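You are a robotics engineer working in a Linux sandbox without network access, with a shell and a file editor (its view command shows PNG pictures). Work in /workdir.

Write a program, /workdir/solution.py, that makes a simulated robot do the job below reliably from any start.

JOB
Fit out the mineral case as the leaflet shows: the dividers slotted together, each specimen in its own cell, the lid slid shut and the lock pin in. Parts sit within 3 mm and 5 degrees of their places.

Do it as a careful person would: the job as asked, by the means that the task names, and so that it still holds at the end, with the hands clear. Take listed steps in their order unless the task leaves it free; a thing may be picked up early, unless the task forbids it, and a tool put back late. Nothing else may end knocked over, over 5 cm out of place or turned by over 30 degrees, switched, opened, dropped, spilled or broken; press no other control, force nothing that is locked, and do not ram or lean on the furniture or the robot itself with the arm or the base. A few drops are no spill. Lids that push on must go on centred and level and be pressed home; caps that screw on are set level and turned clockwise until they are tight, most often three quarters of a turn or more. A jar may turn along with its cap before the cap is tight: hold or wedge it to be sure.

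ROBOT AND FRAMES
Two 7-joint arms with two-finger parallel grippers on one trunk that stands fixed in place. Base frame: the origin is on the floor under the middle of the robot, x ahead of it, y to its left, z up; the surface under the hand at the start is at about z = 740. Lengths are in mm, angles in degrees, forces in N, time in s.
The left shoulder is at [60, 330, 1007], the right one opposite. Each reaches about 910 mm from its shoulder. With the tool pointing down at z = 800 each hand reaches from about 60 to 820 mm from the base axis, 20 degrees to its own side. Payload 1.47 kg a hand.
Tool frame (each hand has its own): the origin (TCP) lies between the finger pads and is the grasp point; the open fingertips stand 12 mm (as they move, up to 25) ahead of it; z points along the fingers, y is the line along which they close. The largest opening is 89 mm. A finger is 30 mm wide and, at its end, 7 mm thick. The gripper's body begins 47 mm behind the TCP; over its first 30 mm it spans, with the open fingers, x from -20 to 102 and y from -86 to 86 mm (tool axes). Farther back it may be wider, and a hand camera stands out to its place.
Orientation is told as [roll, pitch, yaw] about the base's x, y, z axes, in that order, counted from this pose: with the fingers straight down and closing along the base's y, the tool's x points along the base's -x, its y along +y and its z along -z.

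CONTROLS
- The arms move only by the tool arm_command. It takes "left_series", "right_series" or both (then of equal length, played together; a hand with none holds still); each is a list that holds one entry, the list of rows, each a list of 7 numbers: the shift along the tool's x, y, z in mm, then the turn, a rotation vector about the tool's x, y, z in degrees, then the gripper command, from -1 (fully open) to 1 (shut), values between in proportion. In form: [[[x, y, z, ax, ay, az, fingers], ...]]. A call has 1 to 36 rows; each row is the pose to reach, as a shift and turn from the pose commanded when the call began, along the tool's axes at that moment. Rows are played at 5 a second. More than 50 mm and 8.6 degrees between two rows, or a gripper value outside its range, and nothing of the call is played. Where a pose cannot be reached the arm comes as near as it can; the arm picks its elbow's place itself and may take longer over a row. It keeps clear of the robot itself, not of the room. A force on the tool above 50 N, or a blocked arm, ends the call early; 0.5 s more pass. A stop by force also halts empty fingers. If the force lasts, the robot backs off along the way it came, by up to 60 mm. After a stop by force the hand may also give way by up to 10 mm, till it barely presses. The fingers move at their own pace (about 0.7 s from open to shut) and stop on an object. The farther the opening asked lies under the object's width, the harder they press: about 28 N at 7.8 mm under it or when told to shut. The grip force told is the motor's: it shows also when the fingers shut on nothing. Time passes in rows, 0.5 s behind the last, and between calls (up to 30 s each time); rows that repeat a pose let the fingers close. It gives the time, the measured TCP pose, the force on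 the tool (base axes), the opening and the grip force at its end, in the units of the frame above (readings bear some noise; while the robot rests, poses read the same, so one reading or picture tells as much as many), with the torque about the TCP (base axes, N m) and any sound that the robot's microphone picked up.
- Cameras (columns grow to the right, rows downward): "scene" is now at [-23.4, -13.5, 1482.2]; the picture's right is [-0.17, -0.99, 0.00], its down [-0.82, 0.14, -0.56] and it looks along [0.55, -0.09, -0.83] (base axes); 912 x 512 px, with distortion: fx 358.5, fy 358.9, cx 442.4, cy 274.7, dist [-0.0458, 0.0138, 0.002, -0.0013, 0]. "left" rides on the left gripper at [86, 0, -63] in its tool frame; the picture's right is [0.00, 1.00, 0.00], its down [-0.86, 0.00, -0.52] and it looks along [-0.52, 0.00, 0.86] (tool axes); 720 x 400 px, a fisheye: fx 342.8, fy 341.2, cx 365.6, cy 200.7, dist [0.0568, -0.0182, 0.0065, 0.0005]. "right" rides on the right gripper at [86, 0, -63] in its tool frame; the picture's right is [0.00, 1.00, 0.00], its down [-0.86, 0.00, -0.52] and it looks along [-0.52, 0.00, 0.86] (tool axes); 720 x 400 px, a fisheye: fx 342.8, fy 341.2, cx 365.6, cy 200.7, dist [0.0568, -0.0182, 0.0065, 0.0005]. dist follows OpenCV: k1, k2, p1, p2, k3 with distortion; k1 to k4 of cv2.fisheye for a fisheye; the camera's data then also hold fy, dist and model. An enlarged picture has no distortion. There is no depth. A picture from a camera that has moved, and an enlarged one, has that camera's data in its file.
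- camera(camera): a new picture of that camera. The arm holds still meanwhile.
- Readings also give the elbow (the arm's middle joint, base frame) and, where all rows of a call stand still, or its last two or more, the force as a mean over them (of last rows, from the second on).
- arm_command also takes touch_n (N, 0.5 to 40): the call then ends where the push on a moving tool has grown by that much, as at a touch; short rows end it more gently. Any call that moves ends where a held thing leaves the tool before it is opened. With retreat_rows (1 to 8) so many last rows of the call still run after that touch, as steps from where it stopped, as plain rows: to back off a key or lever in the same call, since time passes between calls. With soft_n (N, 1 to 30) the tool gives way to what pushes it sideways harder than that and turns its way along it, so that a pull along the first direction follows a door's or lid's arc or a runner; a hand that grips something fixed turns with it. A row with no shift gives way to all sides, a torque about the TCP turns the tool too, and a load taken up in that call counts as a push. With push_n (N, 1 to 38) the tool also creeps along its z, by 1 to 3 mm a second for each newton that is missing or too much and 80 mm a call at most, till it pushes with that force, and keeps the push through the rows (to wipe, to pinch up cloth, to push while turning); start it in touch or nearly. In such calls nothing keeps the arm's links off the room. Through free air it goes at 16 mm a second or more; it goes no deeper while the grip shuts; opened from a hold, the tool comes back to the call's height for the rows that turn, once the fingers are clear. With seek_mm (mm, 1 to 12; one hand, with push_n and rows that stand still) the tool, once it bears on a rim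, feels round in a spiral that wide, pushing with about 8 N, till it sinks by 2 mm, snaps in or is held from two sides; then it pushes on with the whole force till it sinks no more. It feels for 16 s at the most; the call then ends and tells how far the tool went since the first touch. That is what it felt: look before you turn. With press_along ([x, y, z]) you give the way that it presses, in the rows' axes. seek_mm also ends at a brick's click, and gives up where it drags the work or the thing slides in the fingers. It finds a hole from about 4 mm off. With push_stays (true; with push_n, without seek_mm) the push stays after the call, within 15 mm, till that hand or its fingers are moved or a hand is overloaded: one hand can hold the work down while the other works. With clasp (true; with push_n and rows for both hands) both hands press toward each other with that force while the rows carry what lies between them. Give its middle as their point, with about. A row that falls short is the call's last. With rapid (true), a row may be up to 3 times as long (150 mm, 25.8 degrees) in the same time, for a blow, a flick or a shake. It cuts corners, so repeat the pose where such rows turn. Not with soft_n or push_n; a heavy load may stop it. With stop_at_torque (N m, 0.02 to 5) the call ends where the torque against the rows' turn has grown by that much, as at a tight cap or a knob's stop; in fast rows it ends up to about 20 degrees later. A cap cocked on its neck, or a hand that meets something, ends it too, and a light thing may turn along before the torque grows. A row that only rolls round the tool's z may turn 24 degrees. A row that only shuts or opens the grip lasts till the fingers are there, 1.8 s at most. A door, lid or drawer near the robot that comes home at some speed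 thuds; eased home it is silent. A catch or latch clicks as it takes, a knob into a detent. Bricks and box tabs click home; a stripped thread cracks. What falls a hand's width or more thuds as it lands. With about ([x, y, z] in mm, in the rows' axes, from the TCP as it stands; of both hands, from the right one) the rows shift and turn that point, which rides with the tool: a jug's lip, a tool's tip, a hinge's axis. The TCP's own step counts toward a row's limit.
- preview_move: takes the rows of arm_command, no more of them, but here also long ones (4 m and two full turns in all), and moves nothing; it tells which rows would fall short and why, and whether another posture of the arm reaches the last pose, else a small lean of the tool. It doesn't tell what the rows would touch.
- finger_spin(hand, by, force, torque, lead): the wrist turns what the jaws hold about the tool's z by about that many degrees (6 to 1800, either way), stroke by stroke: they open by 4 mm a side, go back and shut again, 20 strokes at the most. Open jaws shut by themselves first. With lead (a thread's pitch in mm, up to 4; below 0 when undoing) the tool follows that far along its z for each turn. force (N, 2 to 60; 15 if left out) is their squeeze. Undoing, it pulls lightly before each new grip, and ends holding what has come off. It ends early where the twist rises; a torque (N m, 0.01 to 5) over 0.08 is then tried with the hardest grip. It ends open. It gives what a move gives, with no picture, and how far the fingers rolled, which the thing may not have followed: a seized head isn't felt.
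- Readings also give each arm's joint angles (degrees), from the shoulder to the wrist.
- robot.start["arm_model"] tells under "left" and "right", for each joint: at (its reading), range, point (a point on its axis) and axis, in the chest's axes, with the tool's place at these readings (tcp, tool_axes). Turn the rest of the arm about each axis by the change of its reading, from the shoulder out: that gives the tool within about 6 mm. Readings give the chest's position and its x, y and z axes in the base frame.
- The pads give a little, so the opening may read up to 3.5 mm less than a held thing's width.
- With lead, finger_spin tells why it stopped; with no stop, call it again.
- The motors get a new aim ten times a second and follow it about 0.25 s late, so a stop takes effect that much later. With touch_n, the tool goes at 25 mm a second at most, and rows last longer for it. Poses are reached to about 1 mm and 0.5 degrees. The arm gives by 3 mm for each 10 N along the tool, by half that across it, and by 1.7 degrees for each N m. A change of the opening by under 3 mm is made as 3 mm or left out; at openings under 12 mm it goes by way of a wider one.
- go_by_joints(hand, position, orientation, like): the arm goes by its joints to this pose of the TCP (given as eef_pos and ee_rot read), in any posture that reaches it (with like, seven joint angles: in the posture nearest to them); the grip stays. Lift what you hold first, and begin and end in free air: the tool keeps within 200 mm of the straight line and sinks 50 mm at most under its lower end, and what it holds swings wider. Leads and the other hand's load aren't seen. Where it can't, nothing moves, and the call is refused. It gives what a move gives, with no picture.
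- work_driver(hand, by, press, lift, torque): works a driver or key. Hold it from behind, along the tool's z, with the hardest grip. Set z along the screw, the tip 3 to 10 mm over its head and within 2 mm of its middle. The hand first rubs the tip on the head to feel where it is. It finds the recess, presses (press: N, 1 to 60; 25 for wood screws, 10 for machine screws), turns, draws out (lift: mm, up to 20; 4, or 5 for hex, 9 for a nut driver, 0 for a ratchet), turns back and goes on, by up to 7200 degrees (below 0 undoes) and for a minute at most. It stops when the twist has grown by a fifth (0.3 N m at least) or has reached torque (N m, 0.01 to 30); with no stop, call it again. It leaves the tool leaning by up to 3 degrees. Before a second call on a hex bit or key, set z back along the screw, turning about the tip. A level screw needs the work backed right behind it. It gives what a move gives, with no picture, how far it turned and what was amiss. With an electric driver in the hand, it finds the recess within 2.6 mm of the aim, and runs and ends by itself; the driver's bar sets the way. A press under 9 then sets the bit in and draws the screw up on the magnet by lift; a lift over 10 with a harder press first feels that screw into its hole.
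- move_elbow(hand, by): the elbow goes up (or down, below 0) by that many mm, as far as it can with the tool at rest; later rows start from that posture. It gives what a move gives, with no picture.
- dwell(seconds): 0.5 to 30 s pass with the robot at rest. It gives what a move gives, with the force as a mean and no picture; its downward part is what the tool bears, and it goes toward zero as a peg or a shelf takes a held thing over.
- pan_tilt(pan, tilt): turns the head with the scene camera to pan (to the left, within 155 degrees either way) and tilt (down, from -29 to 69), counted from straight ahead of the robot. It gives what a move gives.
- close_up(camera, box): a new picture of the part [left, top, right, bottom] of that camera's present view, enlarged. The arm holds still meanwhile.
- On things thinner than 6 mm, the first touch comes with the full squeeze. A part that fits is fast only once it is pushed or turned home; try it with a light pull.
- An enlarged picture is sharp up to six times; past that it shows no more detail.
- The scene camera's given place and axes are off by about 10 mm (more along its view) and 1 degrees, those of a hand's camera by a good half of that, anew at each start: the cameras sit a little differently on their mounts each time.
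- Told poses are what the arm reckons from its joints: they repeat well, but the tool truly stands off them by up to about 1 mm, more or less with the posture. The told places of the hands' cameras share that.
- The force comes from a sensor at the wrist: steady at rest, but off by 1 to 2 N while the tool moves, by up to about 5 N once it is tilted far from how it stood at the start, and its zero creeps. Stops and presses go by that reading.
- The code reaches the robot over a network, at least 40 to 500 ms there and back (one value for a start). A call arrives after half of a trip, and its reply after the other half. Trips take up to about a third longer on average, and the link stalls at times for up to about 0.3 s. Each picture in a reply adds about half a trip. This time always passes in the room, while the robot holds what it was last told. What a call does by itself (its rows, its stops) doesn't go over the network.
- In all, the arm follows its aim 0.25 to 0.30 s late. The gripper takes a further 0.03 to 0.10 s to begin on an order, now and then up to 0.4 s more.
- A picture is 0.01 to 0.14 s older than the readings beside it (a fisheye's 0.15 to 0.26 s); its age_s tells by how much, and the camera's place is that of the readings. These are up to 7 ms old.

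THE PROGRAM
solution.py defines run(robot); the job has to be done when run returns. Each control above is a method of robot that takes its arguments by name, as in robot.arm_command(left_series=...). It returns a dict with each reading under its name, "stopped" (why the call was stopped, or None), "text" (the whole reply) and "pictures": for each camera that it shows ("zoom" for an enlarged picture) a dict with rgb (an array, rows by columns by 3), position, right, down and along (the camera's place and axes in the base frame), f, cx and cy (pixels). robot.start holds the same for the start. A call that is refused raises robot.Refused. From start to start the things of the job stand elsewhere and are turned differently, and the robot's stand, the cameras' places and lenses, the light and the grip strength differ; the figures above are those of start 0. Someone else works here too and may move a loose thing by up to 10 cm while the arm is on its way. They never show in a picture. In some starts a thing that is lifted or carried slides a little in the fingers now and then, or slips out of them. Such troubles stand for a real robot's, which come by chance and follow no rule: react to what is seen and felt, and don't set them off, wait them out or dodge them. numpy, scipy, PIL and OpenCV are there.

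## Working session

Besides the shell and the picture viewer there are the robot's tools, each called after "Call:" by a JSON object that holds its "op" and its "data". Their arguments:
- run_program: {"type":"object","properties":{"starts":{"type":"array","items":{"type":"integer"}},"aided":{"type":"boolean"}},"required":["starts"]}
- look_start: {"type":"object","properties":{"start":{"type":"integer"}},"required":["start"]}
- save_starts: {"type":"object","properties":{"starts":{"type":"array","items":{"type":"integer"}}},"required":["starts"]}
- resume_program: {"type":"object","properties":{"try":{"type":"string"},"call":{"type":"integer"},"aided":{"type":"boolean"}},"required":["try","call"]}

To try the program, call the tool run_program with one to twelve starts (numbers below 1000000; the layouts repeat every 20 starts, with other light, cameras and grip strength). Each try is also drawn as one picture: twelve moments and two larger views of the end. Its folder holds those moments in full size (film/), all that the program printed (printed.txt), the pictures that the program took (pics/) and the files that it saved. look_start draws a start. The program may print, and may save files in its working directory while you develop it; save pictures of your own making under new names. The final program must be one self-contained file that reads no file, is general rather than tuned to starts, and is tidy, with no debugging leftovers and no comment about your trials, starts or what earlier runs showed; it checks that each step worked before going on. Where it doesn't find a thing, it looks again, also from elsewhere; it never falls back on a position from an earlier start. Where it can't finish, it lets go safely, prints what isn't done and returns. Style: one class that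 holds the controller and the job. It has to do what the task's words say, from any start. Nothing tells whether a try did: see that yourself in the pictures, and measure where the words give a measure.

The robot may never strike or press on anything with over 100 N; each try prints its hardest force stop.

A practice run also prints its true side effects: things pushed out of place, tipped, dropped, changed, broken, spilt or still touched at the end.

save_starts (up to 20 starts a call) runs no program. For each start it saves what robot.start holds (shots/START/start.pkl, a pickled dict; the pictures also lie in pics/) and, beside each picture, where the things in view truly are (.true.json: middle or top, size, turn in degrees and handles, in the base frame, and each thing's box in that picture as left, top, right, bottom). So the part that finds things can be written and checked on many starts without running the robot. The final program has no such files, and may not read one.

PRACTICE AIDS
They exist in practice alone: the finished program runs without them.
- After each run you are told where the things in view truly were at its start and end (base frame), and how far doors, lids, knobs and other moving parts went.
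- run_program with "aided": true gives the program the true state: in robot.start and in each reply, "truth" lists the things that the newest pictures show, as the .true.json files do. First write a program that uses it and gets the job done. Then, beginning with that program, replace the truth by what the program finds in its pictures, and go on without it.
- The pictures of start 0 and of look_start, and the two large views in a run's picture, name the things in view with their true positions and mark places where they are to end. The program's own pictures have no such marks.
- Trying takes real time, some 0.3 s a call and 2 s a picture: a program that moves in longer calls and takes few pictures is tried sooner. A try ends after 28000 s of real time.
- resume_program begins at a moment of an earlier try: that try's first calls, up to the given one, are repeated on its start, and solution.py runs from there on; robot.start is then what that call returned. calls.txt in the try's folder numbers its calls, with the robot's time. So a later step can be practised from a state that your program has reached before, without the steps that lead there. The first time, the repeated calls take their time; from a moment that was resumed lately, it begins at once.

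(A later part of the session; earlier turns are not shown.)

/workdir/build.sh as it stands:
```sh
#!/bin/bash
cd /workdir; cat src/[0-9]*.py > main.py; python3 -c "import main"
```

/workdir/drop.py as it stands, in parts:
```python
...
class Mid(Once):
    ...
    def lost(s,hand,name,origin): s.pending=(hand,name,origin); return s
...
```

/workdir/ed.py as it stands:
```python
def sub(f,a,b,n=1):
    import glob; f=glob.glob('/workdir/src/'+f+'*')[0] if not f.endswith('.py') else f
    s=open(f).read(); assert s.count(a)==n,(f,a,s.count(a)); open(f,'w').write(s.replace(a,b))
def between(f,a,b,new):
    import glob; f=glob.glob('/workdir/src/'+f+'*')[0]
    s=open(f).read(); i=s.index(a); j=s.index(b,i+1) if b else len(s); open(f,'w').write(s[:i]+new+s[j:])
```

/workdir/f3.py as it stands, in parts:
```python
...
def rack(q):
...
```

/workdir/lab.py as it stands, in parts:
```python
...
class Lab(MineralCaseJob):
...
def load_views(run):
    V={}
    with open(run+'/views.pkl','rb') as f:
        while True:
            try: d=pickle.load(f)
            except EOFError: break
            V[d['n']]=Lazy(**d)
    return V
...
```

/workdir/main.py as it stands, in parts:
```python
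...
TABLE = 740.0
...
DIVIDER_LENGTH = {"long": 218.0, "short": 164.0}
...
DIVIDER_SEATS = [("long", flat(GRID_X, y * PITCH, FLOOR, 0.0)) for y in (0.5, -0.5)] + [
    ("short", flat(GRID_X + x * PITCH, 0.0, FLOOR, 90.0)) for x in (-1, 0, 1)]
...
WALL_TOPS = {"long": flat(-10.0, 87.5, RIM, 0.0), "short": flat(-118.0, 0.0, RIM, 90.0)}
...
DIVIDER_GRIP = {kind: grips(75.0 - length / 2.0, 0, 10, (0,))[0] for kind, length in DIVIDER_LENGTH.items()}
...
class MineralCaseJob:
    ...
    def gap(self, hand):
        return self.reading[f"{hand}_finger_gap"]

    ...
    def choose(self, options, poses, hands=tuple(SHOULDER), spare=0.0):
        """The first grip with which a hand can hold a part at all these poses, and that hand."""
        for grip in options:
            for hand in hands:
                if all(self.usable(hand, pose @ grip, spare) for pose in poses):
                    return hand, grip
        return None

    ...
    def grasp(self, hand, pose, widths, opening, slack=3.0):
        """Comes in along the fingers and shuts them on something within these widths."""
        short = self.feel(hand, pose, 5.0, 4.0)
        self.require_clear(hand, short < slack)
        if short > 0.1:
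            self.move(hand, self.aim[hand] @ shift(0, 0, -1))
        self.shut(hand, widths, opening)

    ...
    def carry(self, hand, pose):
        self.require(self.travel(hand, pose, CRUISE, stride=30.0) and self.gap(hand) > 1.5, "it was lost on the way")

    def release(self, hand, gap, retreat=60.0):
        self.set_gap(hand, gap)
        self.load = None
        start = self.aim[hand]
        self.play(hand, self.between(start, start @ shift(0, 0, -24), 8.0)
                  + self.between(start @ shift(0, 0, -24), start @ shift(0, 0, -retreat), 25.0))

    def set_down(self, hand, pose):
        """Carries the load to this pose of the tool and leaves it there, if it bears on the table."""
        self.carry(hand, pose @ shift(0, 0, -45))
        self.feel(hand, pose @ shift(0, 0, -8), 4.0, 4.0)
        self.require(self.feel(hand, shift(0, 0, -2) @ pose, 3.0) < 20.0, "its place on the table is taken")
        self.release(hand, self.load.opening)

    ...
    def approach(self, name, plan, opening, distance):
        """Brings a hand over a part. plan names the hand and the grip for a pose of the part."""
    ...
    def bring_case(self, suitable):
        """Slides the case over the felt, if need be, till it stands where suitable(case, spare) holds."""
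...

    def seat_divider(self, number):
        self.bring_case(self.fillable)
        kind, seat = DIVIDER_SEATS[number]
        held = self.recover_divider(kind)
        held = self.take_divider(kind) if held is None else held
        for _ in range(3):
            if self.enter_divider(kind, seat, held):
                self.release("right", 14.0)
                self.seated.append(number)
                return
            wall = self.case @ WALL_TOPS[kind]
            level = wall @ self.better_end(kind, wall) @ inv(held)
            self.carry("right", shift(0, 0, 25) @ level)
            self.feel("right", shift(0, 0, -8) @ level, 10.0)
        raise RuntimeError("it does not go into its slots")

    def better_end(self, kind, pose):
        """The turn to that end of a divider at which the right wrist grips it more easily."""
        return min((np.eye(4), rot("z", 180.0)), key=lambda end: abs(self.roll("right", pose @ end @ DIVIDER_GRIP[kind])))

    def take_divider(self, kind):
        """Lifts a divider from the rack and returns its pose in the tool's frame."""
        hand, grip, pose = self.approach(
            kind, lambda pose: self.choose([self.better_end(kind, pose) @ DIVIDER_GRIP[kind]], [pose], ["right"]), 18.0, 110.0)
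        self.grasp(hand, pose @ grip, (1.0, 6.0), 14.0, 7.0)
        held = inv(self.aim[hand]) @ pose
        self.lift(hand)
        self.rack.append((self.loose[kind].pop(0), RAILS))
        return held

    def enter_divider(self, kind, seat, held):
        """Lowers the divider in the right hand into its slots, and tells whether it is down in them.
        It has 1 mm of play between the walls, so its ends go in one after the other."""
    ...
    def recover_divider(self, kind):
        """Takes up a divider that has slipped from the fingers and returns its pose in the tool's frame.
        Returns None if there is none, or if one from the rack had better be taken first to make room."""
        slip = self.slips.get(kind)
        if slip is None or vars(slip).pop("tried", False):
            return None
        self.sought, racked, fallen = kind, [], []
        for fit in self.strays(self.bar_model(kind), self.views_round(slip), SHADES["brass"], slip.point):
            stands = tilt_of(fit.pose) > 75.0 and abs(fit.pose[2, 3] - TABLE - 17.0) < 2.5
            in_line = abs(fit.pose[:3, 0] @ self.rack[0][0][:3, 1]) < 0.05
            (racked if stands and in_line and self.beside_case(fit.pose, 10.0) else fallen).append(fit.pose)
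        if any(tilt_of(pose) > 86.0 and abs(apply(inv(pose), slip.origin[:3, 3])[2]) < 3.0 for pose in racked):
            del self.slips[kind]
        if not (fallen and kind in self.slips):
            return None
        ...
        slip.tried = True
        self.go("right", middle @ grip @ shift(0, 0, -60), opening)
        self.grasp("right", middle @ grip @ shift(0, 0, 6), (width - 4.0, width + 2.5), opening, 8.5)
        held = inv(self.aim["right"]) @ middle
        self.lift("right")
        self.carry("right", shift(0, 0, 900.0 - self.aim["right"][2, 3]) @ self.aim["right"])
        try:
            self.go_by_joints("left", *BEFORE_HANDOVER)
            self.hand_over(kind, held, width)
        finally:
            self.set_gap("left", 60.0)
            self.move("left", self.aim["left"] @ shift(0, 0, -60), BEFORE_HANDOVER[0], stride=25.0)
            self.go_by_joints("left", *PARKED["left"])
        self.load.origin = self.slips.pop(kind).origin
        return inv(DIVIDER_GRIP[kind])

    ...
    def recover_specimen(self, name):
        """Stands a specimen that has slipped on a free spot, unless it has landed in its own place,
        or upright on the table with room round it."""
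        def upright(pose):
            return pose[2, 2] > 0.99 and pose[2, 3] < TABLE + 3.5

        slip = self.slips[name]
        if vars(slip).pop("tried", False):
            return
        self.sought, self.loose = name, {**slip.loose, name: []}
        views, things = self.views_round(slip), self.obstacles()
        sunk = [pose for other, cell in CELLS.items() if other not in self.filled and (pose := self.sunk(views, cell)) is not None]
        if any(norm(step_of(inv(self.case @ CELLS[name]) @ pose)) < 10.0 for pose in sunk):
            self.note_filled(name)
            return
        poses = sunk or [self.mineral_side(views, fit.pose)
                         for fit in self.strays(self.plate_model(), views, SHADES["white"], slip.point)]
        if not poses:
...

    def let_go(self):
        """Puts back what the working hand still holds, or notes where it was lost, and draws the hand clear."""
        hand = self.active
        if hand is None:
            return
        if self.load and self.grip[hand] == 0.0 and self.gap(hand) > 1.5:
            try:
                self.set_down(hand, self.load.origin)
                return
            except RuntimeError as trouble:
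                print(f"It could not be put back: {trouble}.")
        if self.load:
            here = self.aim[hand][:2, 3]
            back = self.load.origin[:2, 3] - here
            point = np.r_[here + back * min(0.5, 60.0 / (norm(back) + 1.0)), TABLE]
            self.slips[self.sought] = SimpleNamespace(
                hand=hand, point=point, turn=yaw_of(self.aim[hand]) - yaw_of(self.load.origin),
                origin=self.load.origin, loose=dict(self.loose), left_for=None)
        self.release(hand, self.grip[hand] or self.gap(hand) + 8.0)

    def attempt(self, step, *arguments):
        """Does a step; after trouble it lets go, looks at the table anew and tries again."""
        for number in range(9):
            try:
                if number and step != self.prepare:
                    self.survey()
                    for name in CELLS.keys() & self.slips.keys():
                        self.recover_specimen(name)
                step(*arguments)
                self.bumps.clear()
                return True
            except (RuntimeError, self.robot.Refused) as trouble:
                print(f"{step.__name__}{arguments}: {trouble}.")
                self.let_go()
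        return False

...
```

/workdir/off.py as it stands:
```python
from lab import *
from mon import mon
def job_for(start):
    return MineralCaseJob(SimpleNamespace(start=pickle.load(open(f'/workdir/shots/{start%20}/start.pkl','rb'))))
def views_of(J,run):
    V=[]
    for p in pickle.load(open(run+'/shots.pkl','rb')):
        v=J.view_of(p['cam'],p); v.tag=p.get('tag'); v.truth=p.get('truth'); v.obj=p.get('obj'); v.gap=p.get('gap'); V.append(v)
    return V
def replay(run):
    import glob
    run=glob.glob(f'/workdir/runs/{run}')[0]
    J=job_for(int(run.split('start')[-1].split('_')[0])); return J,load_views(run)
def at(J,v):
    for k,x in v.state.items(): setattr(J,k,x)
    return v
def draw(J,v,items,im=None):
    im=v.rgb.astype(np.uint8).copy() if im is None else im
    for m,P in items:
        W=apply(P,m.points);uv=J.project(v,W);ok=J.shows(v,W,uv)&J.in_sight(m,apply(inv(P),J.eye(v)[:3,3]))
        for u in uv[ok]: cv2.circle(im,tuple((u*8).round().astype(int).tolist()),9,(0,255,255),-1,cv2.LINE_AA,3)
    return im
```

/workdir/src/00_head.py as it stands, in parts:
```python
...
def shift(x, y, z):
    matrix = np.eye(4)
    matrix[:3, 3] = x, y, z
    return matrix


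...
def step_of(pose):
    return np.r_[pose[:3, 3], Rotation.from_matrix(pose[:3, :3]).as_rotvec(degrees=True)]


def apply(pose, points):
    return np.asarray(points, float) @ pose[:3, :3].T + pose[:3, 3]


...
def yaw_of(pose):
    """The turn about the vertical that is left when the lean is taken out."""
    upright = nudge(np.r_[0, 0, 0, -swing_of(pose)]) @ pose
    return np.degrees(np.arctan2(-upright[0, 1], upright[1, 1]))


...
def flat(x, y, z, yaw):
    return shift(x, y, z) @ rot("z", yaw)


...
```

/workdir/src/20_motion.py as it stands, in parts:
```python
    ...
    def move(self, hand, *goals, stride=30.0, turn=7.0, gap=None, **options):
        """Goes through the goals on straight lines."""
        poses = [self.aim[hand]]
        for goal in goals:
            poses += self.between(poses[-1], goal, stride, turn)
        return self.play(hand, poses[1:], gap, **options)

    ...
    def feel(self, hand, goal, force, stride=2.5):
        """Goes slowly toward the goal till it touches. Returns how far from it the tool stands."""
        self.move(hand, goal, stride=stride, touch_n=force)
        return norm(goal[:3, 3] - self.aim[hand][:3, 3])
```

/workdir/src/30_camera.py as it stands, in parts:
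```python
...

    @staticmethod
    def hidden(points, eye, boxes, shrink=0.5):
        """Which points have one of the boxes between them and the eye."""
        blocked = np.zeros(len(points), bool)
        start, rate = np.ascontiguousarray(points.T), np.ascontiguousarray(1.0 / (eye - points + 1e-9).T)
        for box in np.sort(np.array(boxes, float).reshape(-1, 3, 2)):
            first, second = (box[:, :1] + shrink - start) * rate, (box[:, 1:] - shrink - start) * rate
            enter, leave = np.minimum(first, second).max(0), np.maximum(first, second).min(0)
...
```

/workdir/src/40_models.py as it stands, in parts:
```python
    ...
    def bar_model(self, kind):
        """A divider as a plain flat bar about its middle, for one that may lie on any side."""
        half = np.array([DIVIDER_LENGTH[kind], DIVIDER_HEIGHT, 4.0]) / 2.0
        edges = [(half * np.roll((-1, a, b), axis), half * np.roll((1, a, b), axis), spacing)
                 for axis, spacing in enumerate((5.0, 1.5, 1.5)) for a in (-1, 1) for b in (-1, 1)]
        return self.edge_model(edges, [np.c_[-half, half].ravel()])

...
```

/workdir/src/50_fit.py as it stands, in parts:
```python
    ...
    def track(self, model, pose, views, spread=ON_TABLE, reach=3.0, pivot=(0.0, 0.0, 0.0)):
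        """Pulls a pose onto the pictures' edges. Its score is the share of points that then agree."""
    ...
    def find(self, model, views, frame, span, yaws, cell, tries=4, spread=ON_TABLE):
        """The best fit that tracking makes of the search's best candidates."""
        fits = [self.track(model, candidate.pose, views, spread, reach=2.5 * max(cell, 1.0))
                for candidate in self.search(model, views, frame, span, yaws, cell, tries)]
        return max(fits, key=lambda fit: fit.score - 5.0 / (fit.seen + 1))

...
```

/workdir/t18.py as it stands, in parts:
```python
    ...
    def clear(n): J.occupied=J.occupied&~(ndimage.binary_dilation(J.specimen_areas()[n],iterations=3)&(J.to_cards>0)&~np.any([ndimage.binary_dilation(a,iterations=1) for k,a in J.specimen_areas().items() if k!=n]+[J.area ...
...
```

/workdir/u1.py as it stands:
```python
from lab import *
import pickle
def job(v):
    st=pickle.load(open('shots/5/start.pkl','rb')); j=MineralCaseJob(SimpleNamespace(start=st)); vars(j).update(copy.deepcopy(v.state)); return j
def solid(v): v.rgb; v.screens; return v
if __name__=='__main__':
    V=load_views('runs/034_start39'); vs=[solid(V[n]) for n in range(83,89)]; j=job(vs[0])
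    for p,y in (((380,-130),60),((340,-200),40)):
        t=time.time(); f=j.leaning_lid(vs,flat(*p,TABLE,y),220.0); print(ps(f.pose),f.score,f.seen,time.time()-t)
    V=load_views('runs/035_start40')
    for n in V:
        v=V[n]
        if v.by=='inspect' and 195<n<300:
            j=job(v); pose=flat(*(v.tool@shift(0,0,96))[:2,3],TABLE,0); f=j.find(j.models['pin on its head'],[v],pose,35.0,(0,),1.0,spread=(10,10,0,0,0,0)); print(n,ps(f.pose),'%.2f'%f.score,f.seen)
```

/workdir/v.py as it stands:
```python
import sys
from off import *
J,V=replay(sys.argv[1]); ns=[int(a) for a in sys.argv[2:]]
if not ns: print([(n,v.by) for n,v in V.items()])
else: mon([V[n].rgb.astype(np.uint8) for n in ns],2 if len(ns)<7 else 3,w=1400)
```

View /workdir/pics/a.png

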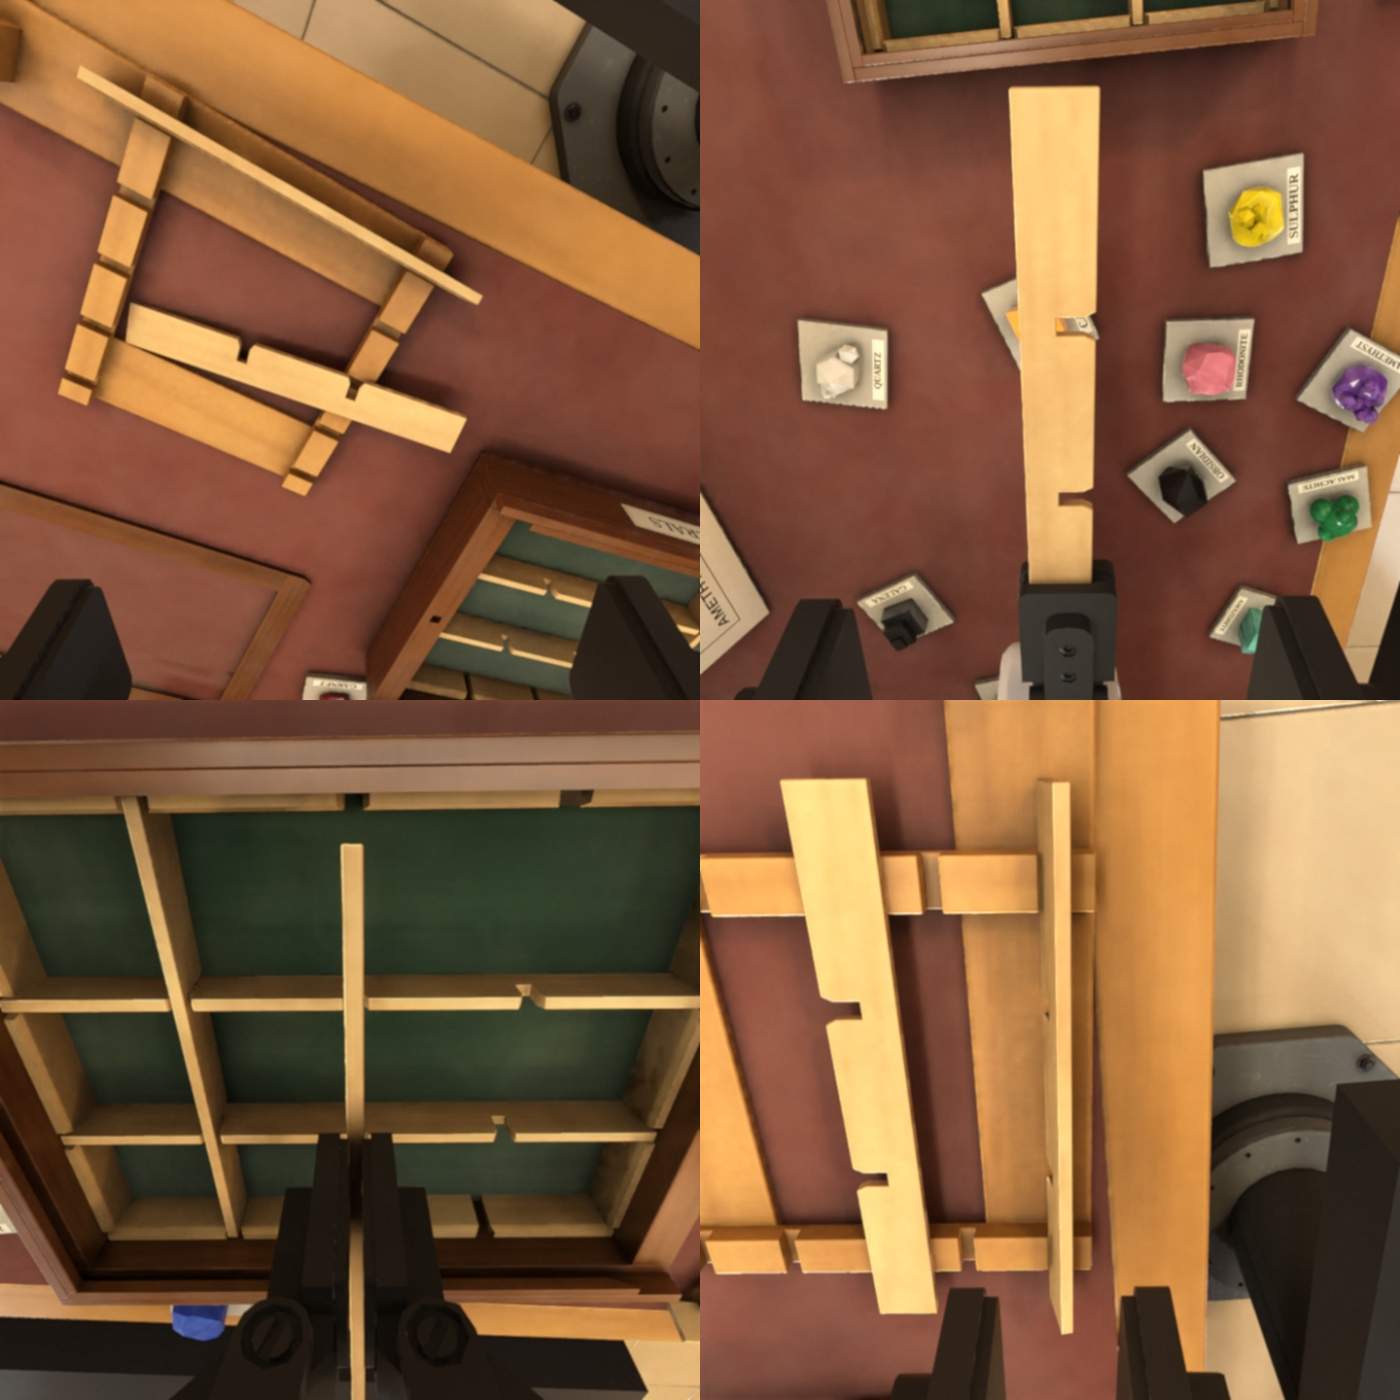

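```bash
cd /workdir; sed -n '222,259p' runs/040_start23/log.txt | sed -E 's/ q\[[^]]*\]//; s/stopped in row ([0-9]+) \((left|right) hand\): /r\1 /; s/the force on the tool changed by.*/dF/' | cut -c1-165; python3 v.py 040_start23 210 218 229 262
```

```text
#196 t492.0  right=5 -> [430.9, -33.8, 997.5] [0.1, -0.1, 90.2] F[0.1, 0.0, 0.8]  gap 31.7  
#197 t493.2  right=2 -> [431.3, -41.5, 1050.5] [0.1, 0.0, 90.1] F[-0.1, -0.1, 0.8]  gap 59.7  
#198 t494.2  left=1 -> [429.5, 50.5, 929.8] [89.8, 0.0, -179.9] F[0.2, -0.6, 0.7]  gap 4.0  
#200 close_up right
#201 t499.6  left=13 -> [429.5, 50.0, 929.4] [-96.3, 90.0, -6.0] F[0.1, -0.9, 0.6]  gap 4.0  
#202 t500.8  right=2 -> [427.8, -39.9, 1001.8] [0.2, 0.1, 89.7] F[0.0, 0.2, 1.1]  gap 18.5  
#203 t504.2  right=13 touch_n=5.0 -> [428.0, -40.1, 952.4] [0.1, 0.0, 89.7] F[-0.2, -0.1, 0.8]  gap 18.5  
   feel grasp left 0.0
#204 t505.8  right=3 -> [428.3, -40.4, 951.9] [0.1, 0.6, 89.8] F[1.3, -0.3, 0.8]  gap 4.0  
#205 t507.6  left=3 -> [429.8, 50.4, 929.7] [-157.4, 90.0, -67.4] F[0.1, -0.7, 0.6]  gap 59.7  
#206 t512.4  left=16 -> [430.2, 248.7, 929.7] [90.0, 0.0, 179.9] F[0.3, -0.9, 0.7]  gap 59.7  
#207 t514.6 go_by_joints hand=left position=[200.0, 640.0, 1050.0] -> [199.5, 639.7, 1050.2] [0.3, -0.1, -119.8] F[0.5, 0.3, 0.4]  gap 59.7  
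#208 t518.1  right=13 -> [432.6, -235.3, 835.8] [0.0, -0.2, -175.3] F[0.0, 0.1, 0.8]  gap 4.0  
#210 close_up right
   held moved [ 0.   1.6  0.  -0.  -0.  -0. ]
#211 t521.1  right=1 -> [439.5, -234.3, 835.2] [0.0, 4.2, -175.3] F[-0.2, 0.0, 0.7]  gap 4.0  
#212 t526.3  right=21 touch_n=6.0 -> [438.9, -234.6, 804.7] [0.1, 0.3, -175.4] F[0.1, 0.5, 3.6] T[-0.05, -0.11, -0.01] gap 4.0  
#213 t527.5  right=11 touch_n=6.0 -> [438.9, -234.7, 804.7] [0.1, 0.2, -175.4] F[0.4, 0.5, 1.9] T[-0.06, -0.15, -0.01] gap 4.0 STOP r2 dF
   feel enter_divider left 30.7
#214 t529.6  right=6 -> [430.2, -121.0, 847.7] [0.2, 0.2, -174.9] F[0.2, 0.0, 0.9]  gap 4.0  
#215 t532.4  right=14 touch_n=10.0 -> [430.5, -120.4, 831.4] [0.1, 0.4, -174.9] F[-0.1, 0.2, 1.5]  gap 4.0 STOP r10 dF
   feel seat_divider left 17.4
#216 t534.4  right=6 -> [433.1, -237.1, 835.4] [-0.3, -0.6, -175.4] F[0.0, 0.2, 0.9]  gap 4.0  
#218 close_up right
   held moved [-1.   1.5 -0.  -0.   0.  -0. ]
#219 t537.5  right=1 -> [437.5, -234.9, 835.6] [0.1, 4.3, -174.9] F[-0.1, 0.1, 0.9]  gap 4.0  
#220 t542.4  right=21 touch_n=6.0 -> [436.9, -235.5, 804.5] [0.0, 0.5, -174.8] F[-0.4, 0.2, 1.0]  gap 4.0  
#221 t545.0  right=11 touch_n=6.0 -> [437.8, -235.3, 787.0] [0.0, 0.3, -174.8] F[0.1, 0.2, 1.1]  gap 4.0 STOP r9 dF
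   feel enter_divider left 13.1
#222 t546.8  right=7 touch_n=20.0 -> [437.5, -234.9, 786.6] [0.0, 0.2, -174.8] F[-0.1, 0.4, 1.0]  gap 4.0 STOP r5 dF
   feel enter_divider left 16.6
#223 t547.8  right=1 -> [437.6, -234.8, 791.1] [0.0, 0.2, -174.8] F[-0.3, 0.4, 0.8]  gap 4.0  
#224 t549.4  right=7 touch_n=6.0 -> [437.9, -235.0, 785.8] [0.0, 0.3, -175.3] F[-0.4, 0.0, 1.4]  gap 4.0 STOP r4 dF
   feel enter_divider left 11.9
#225 t552.4  right=7 -> [428.2, -121.8, 847.1] [0.3, 0.0, -175.0] F[-0.3, 0.2, 1.1]  gap 4.0  
#226 t555.3  right=14 touch_n=10.0 -> [428.9, -121.3, 829.8] [0.2, 0.0, -175.1] F[0.0, 0.3, 0.6]  gap 4.0 STOP r11 dF
   feel seat_divider left 15.8
#227 t558.0  right=6 -> [432.2, -235.3, 836.6] [0.1, -0.3, -175.0] F[-0.1, 0.5, 0.8]  gap 4.0  
```

View /workdir/pics/a.png

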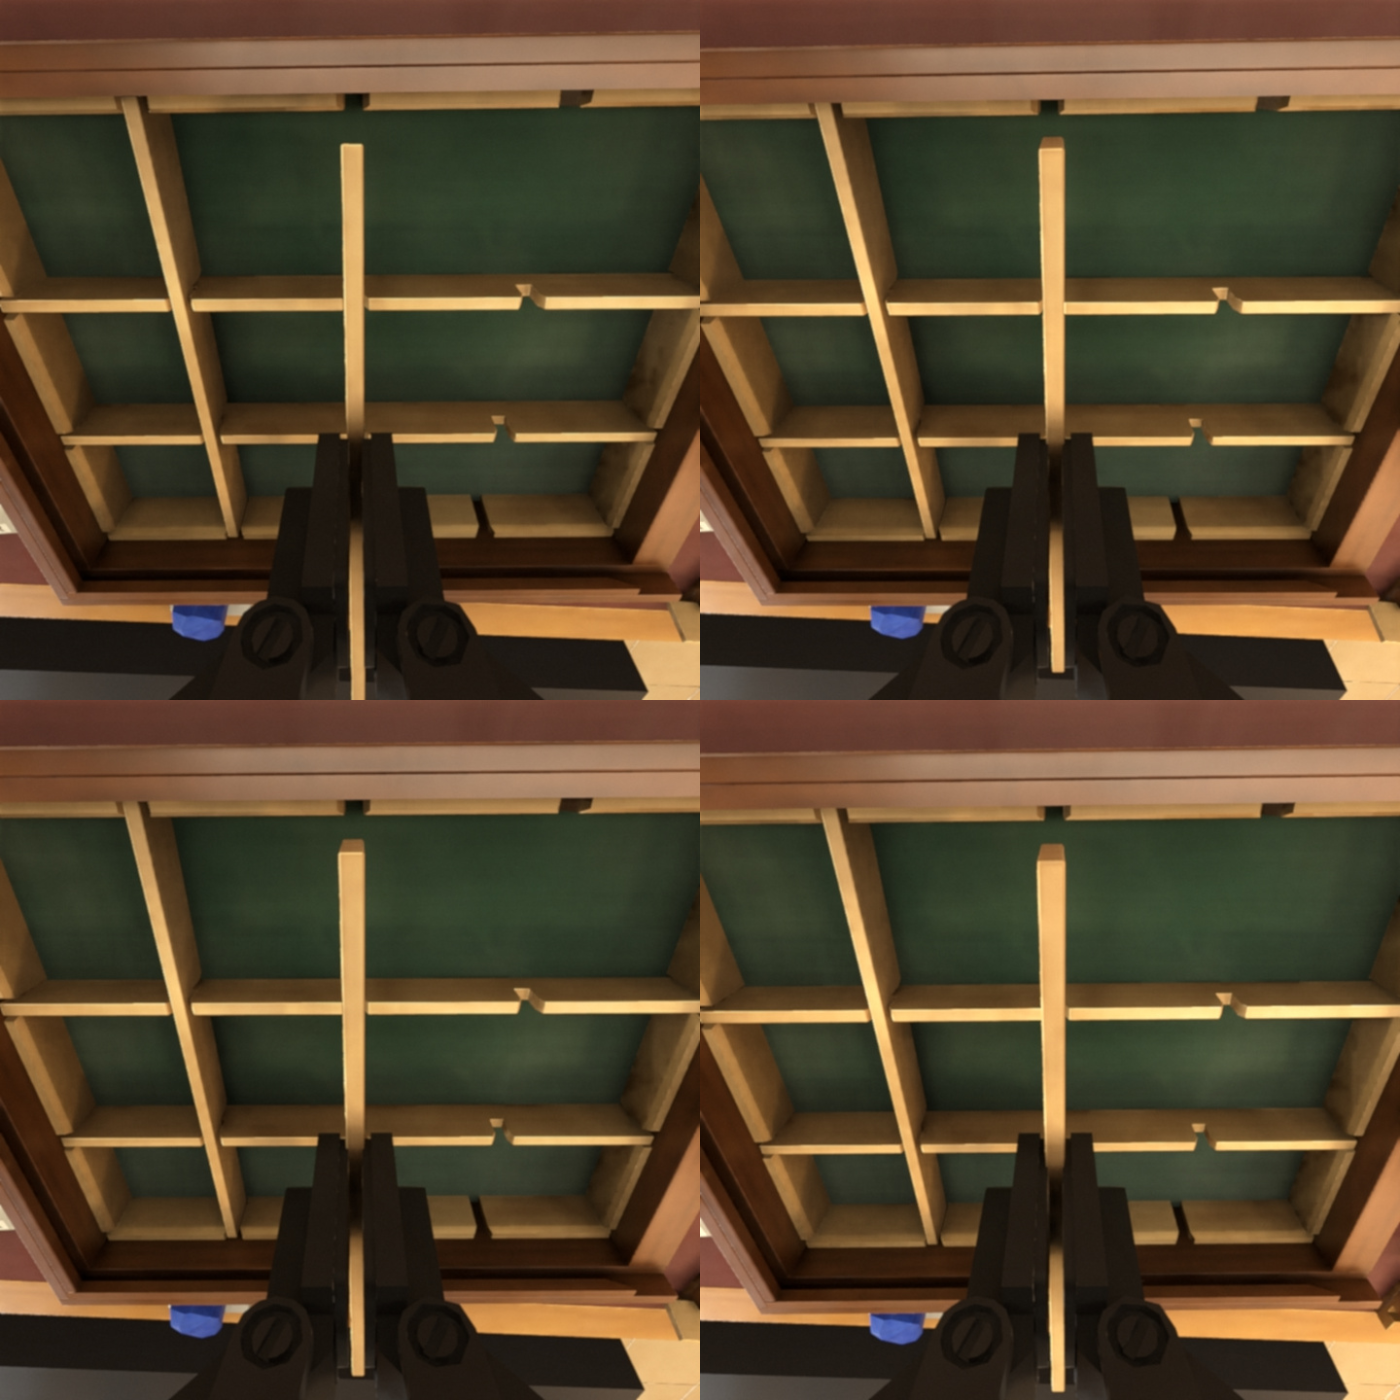

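```bash
cd /workdir; cat > u3.py <<'EOF'
from u1 import *
import glob
for run in sorted(glob.glob('runs/040_*')):
  try: V=load_views(run)
  except Exception as e: print(run,e); continue
  for n,v in V.items():
    if v.by!='hand_over': continue
    j=job(v); kind=DIVIDER_SEATS[v.step[1][0]][0]; half=DIVIDER_LENGTH[kind]/2; middle=flat(*apply(HANDOVER,(0,0,half+2.0)),90.0); m=j.bar_model(kind)
    a=max((j.track(m, middle @ shift(x, y, 0), [v], (10, 10, 0.5, 0, 0, 5)) for x in (0, -4, 4) for y in (0, -4, 4, -8, 8)), key=lambda f: f.score)
    b=j.find(m,[v],middle,14.0,np.arange(-8,8.1,1.0),1.0,6,(10,10,0.5,0,0,5))
    c=j.find(m,[v],middle,14.0,np.arange(-8,8.1,1.0),1.0,6,(10,10,2,0,1,5))
    print(run[-7:],n,kind,*['%s %.2f |'%(step_of(inv(middle)@f.pose).round(1),f.score) for f in (a,b,c)])
EOF
python3 u3.py; grep -h "feel enter_divider" runs/040_start{5,13,28}/log.txt | awk '{printf "%s ",$4}'
```

```text
start13 125 long [-0.5  1.1  2.   0.   0.  -0. ] 0.88 | [-0.5  1.1  2.   0.   0.  -0. ] 0.88 | [-0.6  1.1  3.2  0.   0.3 -0. ] 0.89 |
start13 231 short [ 0.6 -0.3  0.7  0.   0.   0.1] 0.67 | [-16.9  -0.4   1.1   0.    0.    0.1] 0.79 | [-20.   -0.4   4.1   0.   -0.4   0.1] 0.84 |
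start23 136 short [-1.4  1.6  0.6  0.   0.   0.2] 0.72 | [-1.4  1.6  0.6  0.   0.   0.2] 0.72 | [-1.5  1.5  2.3  0.   1.2  0.2] 0.79 |
start23 200 short [-0.2 -1.1  0.8  0.   0.   0.2] 0.80 | [-0.2 -1.1  0.9  0.   0.   0.2] 0.80 | [-0.4 -1.1  1.   0.   1.8  0.3] 0.77 |
start28 107 long [-1.  -1.   1.4  0.   0.   0.6] 0.77 | [-1.  -1.   1.4  0.   0.   0.6] 0.77 | [-1.2 -1.   2.9  0.  -0.2  0.6] 0.84 |
start28 171 long [-0.8 -2.1  1.5  0.   0.   0.6] 0.79 | [-0.8 -2.1  1.4  0.   0.   0.6] 0.78 | [-0.9 -2.1  2.8  0.  -0.3  0.6] 0.89 |
start28 235 short [ 0.3 -1.2  0.3  0.   0.  -0.2] 0.75 | [-17.   -1.1   0.7   0.    0.   -0.2] 0.85 | [-15.7  -1.1   1.1   0.    1.3  -0.2] 0.75 |
start28 314 short [ 0.1 -0.5  0.5  0.   0.   0.2] 0.70 | [ 0.1 -0.5  0.5  0.   0.   0.2] 0.70 | [-0.1 -0.5  1.3  0.   1.3  0.2] 0.73 |
_start5 107 long [ 0.5 -0.   2.1  0.   0.   0.2] 0.84 | [-15.5  -0.1   1.4   0.    0.    0.2] 0.91 | [-18.7  -0.1   3.8   0.   -0.2   0.2] 0.88 |
_start5 185 short [ 1.   2.4  0.5  0.   0.  -0.4] 0.65 | [-17.8   2.5   0.6   0.    0.   -0.4] 0.69 | [-19.3   2.5   1.7   0.   -0.4  -0.4] 0.80 |
0.0 4.5 5.4 4.8 4.9 4.5 4.9 5.0 4.3 5.1 0.0 0.0 2.9 5.1 4.2 
```

```bash
cd /workdir; cat > /tmp/e.py <<'EOF'
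from ed import *
between('80','    def seat_divider(','    def better_end(','''    def seat_divider(self, number):
        self.bring_case(self.fillable)
        kind, seat = DIVIDER_SEATS[number]
        held = self.recover_divider(kind)
        held = self.take_divider(kind) if held is None else held
        for _ in range(3):
            if self.enter_divider(kind, seat, held):
                self.release("right", 14.0)
                self.seated.append(number)
                return
            held = self.level_divider(kind, held)
        raise RuntimeError("it does not go into its slots")

    def level_divider(self, kind, held):
        """Presses the divider on a wall's top, which sets it level in the fingers and tells its height in them."""
        wall = self.case @ WALL_TOPS[kind]
        level = wall @ self.better_end(kind, wall) @ inv(held)
        self.carry("right", shift(0, 0, 30) @ level)
        self.feel("right", shift(0, 0, -8) @ level, 10.0)
        self.move("right", shift(0, 0, 4) @ self.aim["right"])
        return held @ shift(0, 0, 8.0 - self.feel("right", shift(0, 0, -8) @ level, 10.0))

''')
between('80','    def take_divider(','        self.grasp(hand, pose @ grip, (1.0, 6.0), 14.0, 7.0)','''    def take_divider(self, kind):
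        """Lifts a divider from the rack and returns its pose in the tool's frame."""
        def plan(pose):
            return self.choose([self.better_end(kind, pose) @ DIVIDER_GRIP[kind]], [pose], ["right"])

        try:
            hand, grip, pose = self.approach(kind, plan, 18.0, 110.0)
        except RuntimeError:
            if self.rack and kind not in self.slips:
                self.note_slip("right", self.rack[-1][0], self.rack[-1][0])
            raise
''')
between('80','    def let_go(','    def attempt(','''    def note_slip(self, hand, origin, here):
        """Notes where to look for the sought part, which the hand has lost between these two poses."""
        back = (origin - here)[:2, 3]
        point = np.r_[here[:2, 3] + back * min(0.5, 60.0 / (norm(back) + 1.0)), TABLE]
        self.slips[self.sought] = SimpleNamespace(hand=hand, point=point, turn=yaw_of(here) - yaw_of(origin),
                                                  origin=origin, loose=dict(self.loose), tried=False, left_for=None)

    def let_go(self):
        """Puts back what the working hand still holds, or notes where it was lost, and draws the hand clear.
        A divider that is put back may fall over, so it counts as lost."""
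        hand, load = self.active, self.load
        if hand is None:
            return
        if load and self.grip[hand] == 0.0 and self.gap(hand) > 1.5:
            try:
                self.set_down(hand, load.origin)
                if self.sought not in DIVIDER_LENGTH:
                    return
            except RuntimeError as trouble:
                print(f"It could not be put back: {trouble}.")
        if load:
            self.note_slip(hand, load.origin, self.aim[hand])
        self.release(hand, self.grip[hand] or self.gap(hand) + 8.0)

''')
sub('80','''        if slip is None or vars(slip).pop("tried", False):
            return None
''','''        if slip is None or self.just_tried(slip):
            return None
''')
sub('80','''        if vars(slip).pop("tried", False):
            return
''','''        if self.just_tried(slip):
            return
''')
sub('80','''    def let_go(self):''','''    @staticmethod
    def just_tried(slip):
        """After a rescue that has failed, the ordinary search has its turn before the next one."""
        tried, slip.tried = slip.tried, False
        return tried

    def let_go(self):''')
EOF
PYTHONPATH=. python3 /tmp/e.py; ./build.sh; cat src/30_camera.py | head -60; sed -n '139,235p' src/50_fit.py
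```

```text
    # ---------------------------------------------------------------- cameras

    def view_of(self, camera, picture):
        axes = np.array([picture["right"], picture["down"], picture["along"]], float).T
        told = shift(*picture["position"])
        told[:3, :3] = Rotation.from_matrix(axes).as_matrix()
        rgb = np.asarray(picture["rgb"], np.float32)
        view = SimpleNamespace(
            camera=camera, told=told, rgb=rgb, tone=cv2.GaussianBlur(np.sqrt(rgb + 4.0), (0, 0), 0.9),
            focal=np.array([picture["f"], picture.get("fy", picture["f"])]),
            centre=np.array([picture["cx"], picture["cy"]]),
            model=picture.get("model"), dist=picture.get("dist"), tool=None, screens=[])
        if camera != "scene":
            view.tool = told @ inv(CAMERA_MOUNT)
            view.screens = [(view.tool, self.finger_boxes(self.gap(camera)))]
        return view

    def look(self, camera, points=None, margin=12.0):
        """A new picture; with points, a close-up that holds them. A hand first comes to rest."""
        if camera != "scene":
            self.rest()
        if points is None:
            picture = self.robot.camera(camera=camera)["pictures"][camera]
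        else:
            whole = self.view_of(camera, self.lens[camera])
            if camera != "scene":
                whole.told = self.aim[camera] @ CAMERA_MOUNT
            pixels = self.project(whole, points)
            size = np.array(whole.rgb.shape[1::-1], float) - 1.0
            low = np.clip(pixels.min(0) - margin, 0.0, size - 60.0)
            high = np.clip(pixels.max(0) + margin, low + 60.0, size)
            picture = self.robot.close_up(camera=camera, box=[*map(float, low), *map(float, high)])
            picture = picture["pictures"]["zoom"]
        view = self.view_of(camera, picture)
        if camera != "scene" and norm(self.force(camera)) < 4.0:
            self.aim[camera] = view.tool
        return view

    def eye(self, view, correction=None):
        correction = self.correction[view.camera] if correction is None else correction
        return view.told @ nudge(correction)

    def project(self, view, points, correction=None):
        correction = self.correction[view.camera] if correction is None else correction
        x, y, z = np.moveaxis(apply(inv(self.eye(view, correction)), points), -1, 0)
        if view.model == "fisheye":
            radius = np.hypot(x, y) + 1e-9
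            angle = np.arctan2(radius, z)
            scale = angle * np.polyval([*view.dist[::-1], 1.0], angle ** 2) / radius
            x, y = x * scale, y * scale
        else:
            z = np.maximum(z, 1e-3)
            x, y = x / z, y / z
            if view.model:
                k1, k2, p1, p2, k3 = view.dist
                r2 = x * x + y * y
                scale = np.polyval([k3, k2, k1, 1.0], r2)
                x, y = (x * scale + 2 * p1 * x * y + p2 * (r2 + 2 * x * x),
                        y * scale + 2 * p2 * x * y + p1 * (r2 + 2 * y * y))
        return np.stack([x, y], -1) * view.focal * (1.0 + correction[6] / 100.0) + view.centre
        return max(fits, key=lambda fit: fit.score - 5.0 / (fit.seen + 1))

    def roam(self, model, views, tints, centre):
        """Rough poses of a plate that may lie tilted, at any height, near this point. Random poses climb to
        where the views agree on its edges, and their tints, pictures from 0 to 1, show its colour inside them."""
        cell, rng = 2.0, self.random
        origin, across = np.subtract(centre, (220.0, 220.0, 0.0)), np.arange(0.0, 440.0, cell)
        layers = [self.lattice(shift(*origin), across, across, z) for z in np.arange(0.0, 84.0, cell)]
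        edges = np.array([self.edge_field(views, layer, cell, None) for layer in layers])
        samples = np.array([[self.sample(view, layer, tint) for layer in layers] for view, tint in zip(views, tints)])
        colour = samples.prod(2).sum(0) / np.maximum(samples[:, :, 1].sum(0), 1.0)
        colour[:, self.map_at(self.to_cards, layers[0]) < 5.0] = -1.0
        chosen = np.linspace(0, len(model.points) - 1, 36).astype(int)
        points, along = model.points[chosen], model.along[chosen]

        def score(states, edges, colour):
            turns = Rotation.from_euler("xyz", states[:, 3:], degrees=True).as_matrix()
            at, inside = ((turns @ spots.T + (states[:, :3] - origin)[..., None]) / cell for spots in (points, 0.87 * points[::2]))
            ways = turns @ along.T
            field, tint = (volume[tuple(np.clip(np.rint(spots[:, 2 - k]).astype(int), 0, volume.shape[k] - 1) for k in range(3))]
                           for volume, spots in ((edges, at), (colour, inside)))
            return (0.45 * tint.mean(1) - (field * (ways[:, 0] - 1j * ways[:, 1]) ** 2).real.mean(1)
                    + 0.2 * np.minimum(at[:, 2].min(1) + 1.0, 0.0))

        count, degrees = 400000, np.minimum(np.degrees(1.0 / points.max(0)[[1, 0, 0]]), 6.0)
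        states = np.c_[centre + rng.uniform((-160, -160, -2), (160, 160, 60), (count, 3)),
                       rng.normal(0.0, (70.0, 12.0), (count, 2)), rng.uniform(0.0, 360.0, count)]
        for blur, keep, steps in ((2.0, 12000, 12), (1.0, 3000, 30), (0.3, 800, 60)):
            volumes = [ndimage.gaussian_filter(volume, (0, blur, blur)) for volume in (edges, colour)]
            scores = np.concatenate([score(part, *volumes) for part in np.array_split(states, 40)])
            states, scores = self.best_apart(states, scores, keep)
            for _ in range(steps):
                step = rng.normal(0.0, 0.6 + 1.7 * blur, states.shape) * (rng.random(states.shape) < 0.45)
                way = rng.choice((1.0, 6.0), len(states)) * step[:, 0] + 1j * step[:, 1]
                way *= np.exp(1j * np.radians(states[:, 5]))
                trial = states + np.c_[way.real, way.imag, 1.5 * step[:, 2], step[:, 3:] * degrees]
                trial_scores = score(trial, *volumes)
                better = trial_scores > scores
                states[better], scores[better] = trial[better], trial_scores[better]
        return [shift(*state[:3]) @ rot("xyz", state[3:]) for state in self.best_apart(states, 0.3 * scores, 80)[0]]

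    def polish(self, model, views, tints, poses, things):
        """Fits of a plate from these rough poses, the best first and no two in one place. A fit counts
        less if little of it is seen, if it lacks the plate's colour, or if it overlaps known things."""
        size = model.points.max(0)

        def fitted(pose):
            fit = self.track(model, pose, views, (10, 10, 10, 15, 10, 10), 2.5)
            ring, core = (apply(fit.pose, scale * model.points[None]) for scale in (0.87, 0.5))
            tint = np.hstack([tint[shown] for tint, shown in map(self.sample, views, [ring] * len(views), tints)])
            fit.score *= (min(1.0, fit.seen / 1.5 / len(model.points)) * min(1.0, tint.sum() / (0.6 * len(tint) + 1.0))
                          * (1.0 - self.covered(core[0], things).mean()))
            return fit

        def apart(fits):
            kept = []
            for fit in sorted(fits, key=lambda fit: -fit.score):
                offsets = (abs(apply(inv(other.pose), fit.pose[:3, 3])) for other in kept)
                if all(x > size[0] or np.hypot(y, z) > size[1] for x, y, z in offsets):
                    kept.append(fit)
            return kept

        fits = apart(map(fitted, poses))
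        slides = [shift(x, 0, 0) for x in np.arange(-48.0, 49.0, 4.0)] if size[0] > 4.0 * size[1] else []
        hinges = [shift(*edge) @ rot(axis, np.degrees(rise / 2.0 / norm(edge))) @ shift(*-edge)
                  for axis, way in (("y", (1, 0, 0)), ("x", (0, 1, 0))) for edge in (size * way, -size * way)
                  for rise in (-20, -10, 10, 20)]
        for more in (slides + hinges, hinges, []):
            jolts = map(nudge, self.random.normal(0.0, (1.5, 1.5, 2.0, *(150.0 / size[[1, 0]]), 1.0), (12, 6)))
            fits = apart(fits + [fitted(fit.pose @ jolt) for jolt in [*jolts, *more] for fit in fits[:5]])
        return fits

    @staticmethod
    def best_apart(states, scores, count):
        """So many of the best states, and their scores; the more of them share a place, the less they count."""
        places = np.round(states[:, :2] / 25.0) @ (1000.0, 1.0)
        order = np.lexsort((-scores, places))
        rank = np.arange(len(order)) - np.searchsorted(places[order], places[order])
        kept = order[np.argsort(0.15 * np.log1p(rank) - scores[order])[:count]]
        return states[kept], scores[kept]

    def adjust_camera(self, camera, model, pose, sightings, pose_spread, camera_spread):
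        """Corrects a camera's mount and focal length, and the model's pose, so that all views agree.
        A sighting is a view with the model's fit to that view alone."""
        values = np.r_[np.zeros(6), self.correction[camera]]
        matches = [self.match_edges(view, model, fit.pose, 0.8) for view, fit in sightings]
        for tolerance in (8.0, 2.0, 0.6, 0.3, 0.3):
            values = self.solve(
                lambda trial: np.concatenate([self.misses(match, pose @ nudge(trial), trial[6:]) for match in matches]),
                values, np.r_[pose_spread, camera_spread], np.concatenate([match.found for match in matches]), tolerance)
        self.correction[camera] = values[6:]
        return pose @ nudge(values)
```

```bash
cd /workdir; cat > /tmp/e.py <<'EOF'
from ed import *
sub('80','''                self.note_slip("right", self.rack[-1][0], self.rack[-1][0])
''','''                slot = self.rack[-1][0] @ self.better_end(kind, self.rack[-1][0]) @ DIVIDER_GRIP[kind]
                self.note_slip("right", slot, slot)
''')
sub('80','''"""Lifts a divider from the rack and returns its pose in the tool's frame."""''','''"""Lifts a divider from the rack and returns its pose in the tool's frame.
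        If none stands there, the next try looks for one that has fallen over."""''')
EOF
PYTHONPATH=. python3 /tmp/e.py; ./build.sh; df -h /workdir | tail -1; du -sh runs; cat sm; cat > solution.py <<'EOF'
import sys; sys.path.insert(0,'/workdir')
from lab import *
def run(robot): Lab(robot).run()
EOF
```

```text
/dev/vda        252G  6.3G   75G   8% /
3.8G	runs
#!/bin/bash
# sm RUN: troubles per start
for d in /workdir/runs/$1*; do echo "## $(basename $d) calls $(grep -c '^#' $d/log.txt) slips $(grep -c 'left the tool' $d/log.txt)"; awk '/=====/{s=$2 $3} /TROUBLE/{print "  " s, NR, $0} /Traceback|Error/{print}' $d/log.txt | cut -c1-150 | head -${2:-8}; done
```

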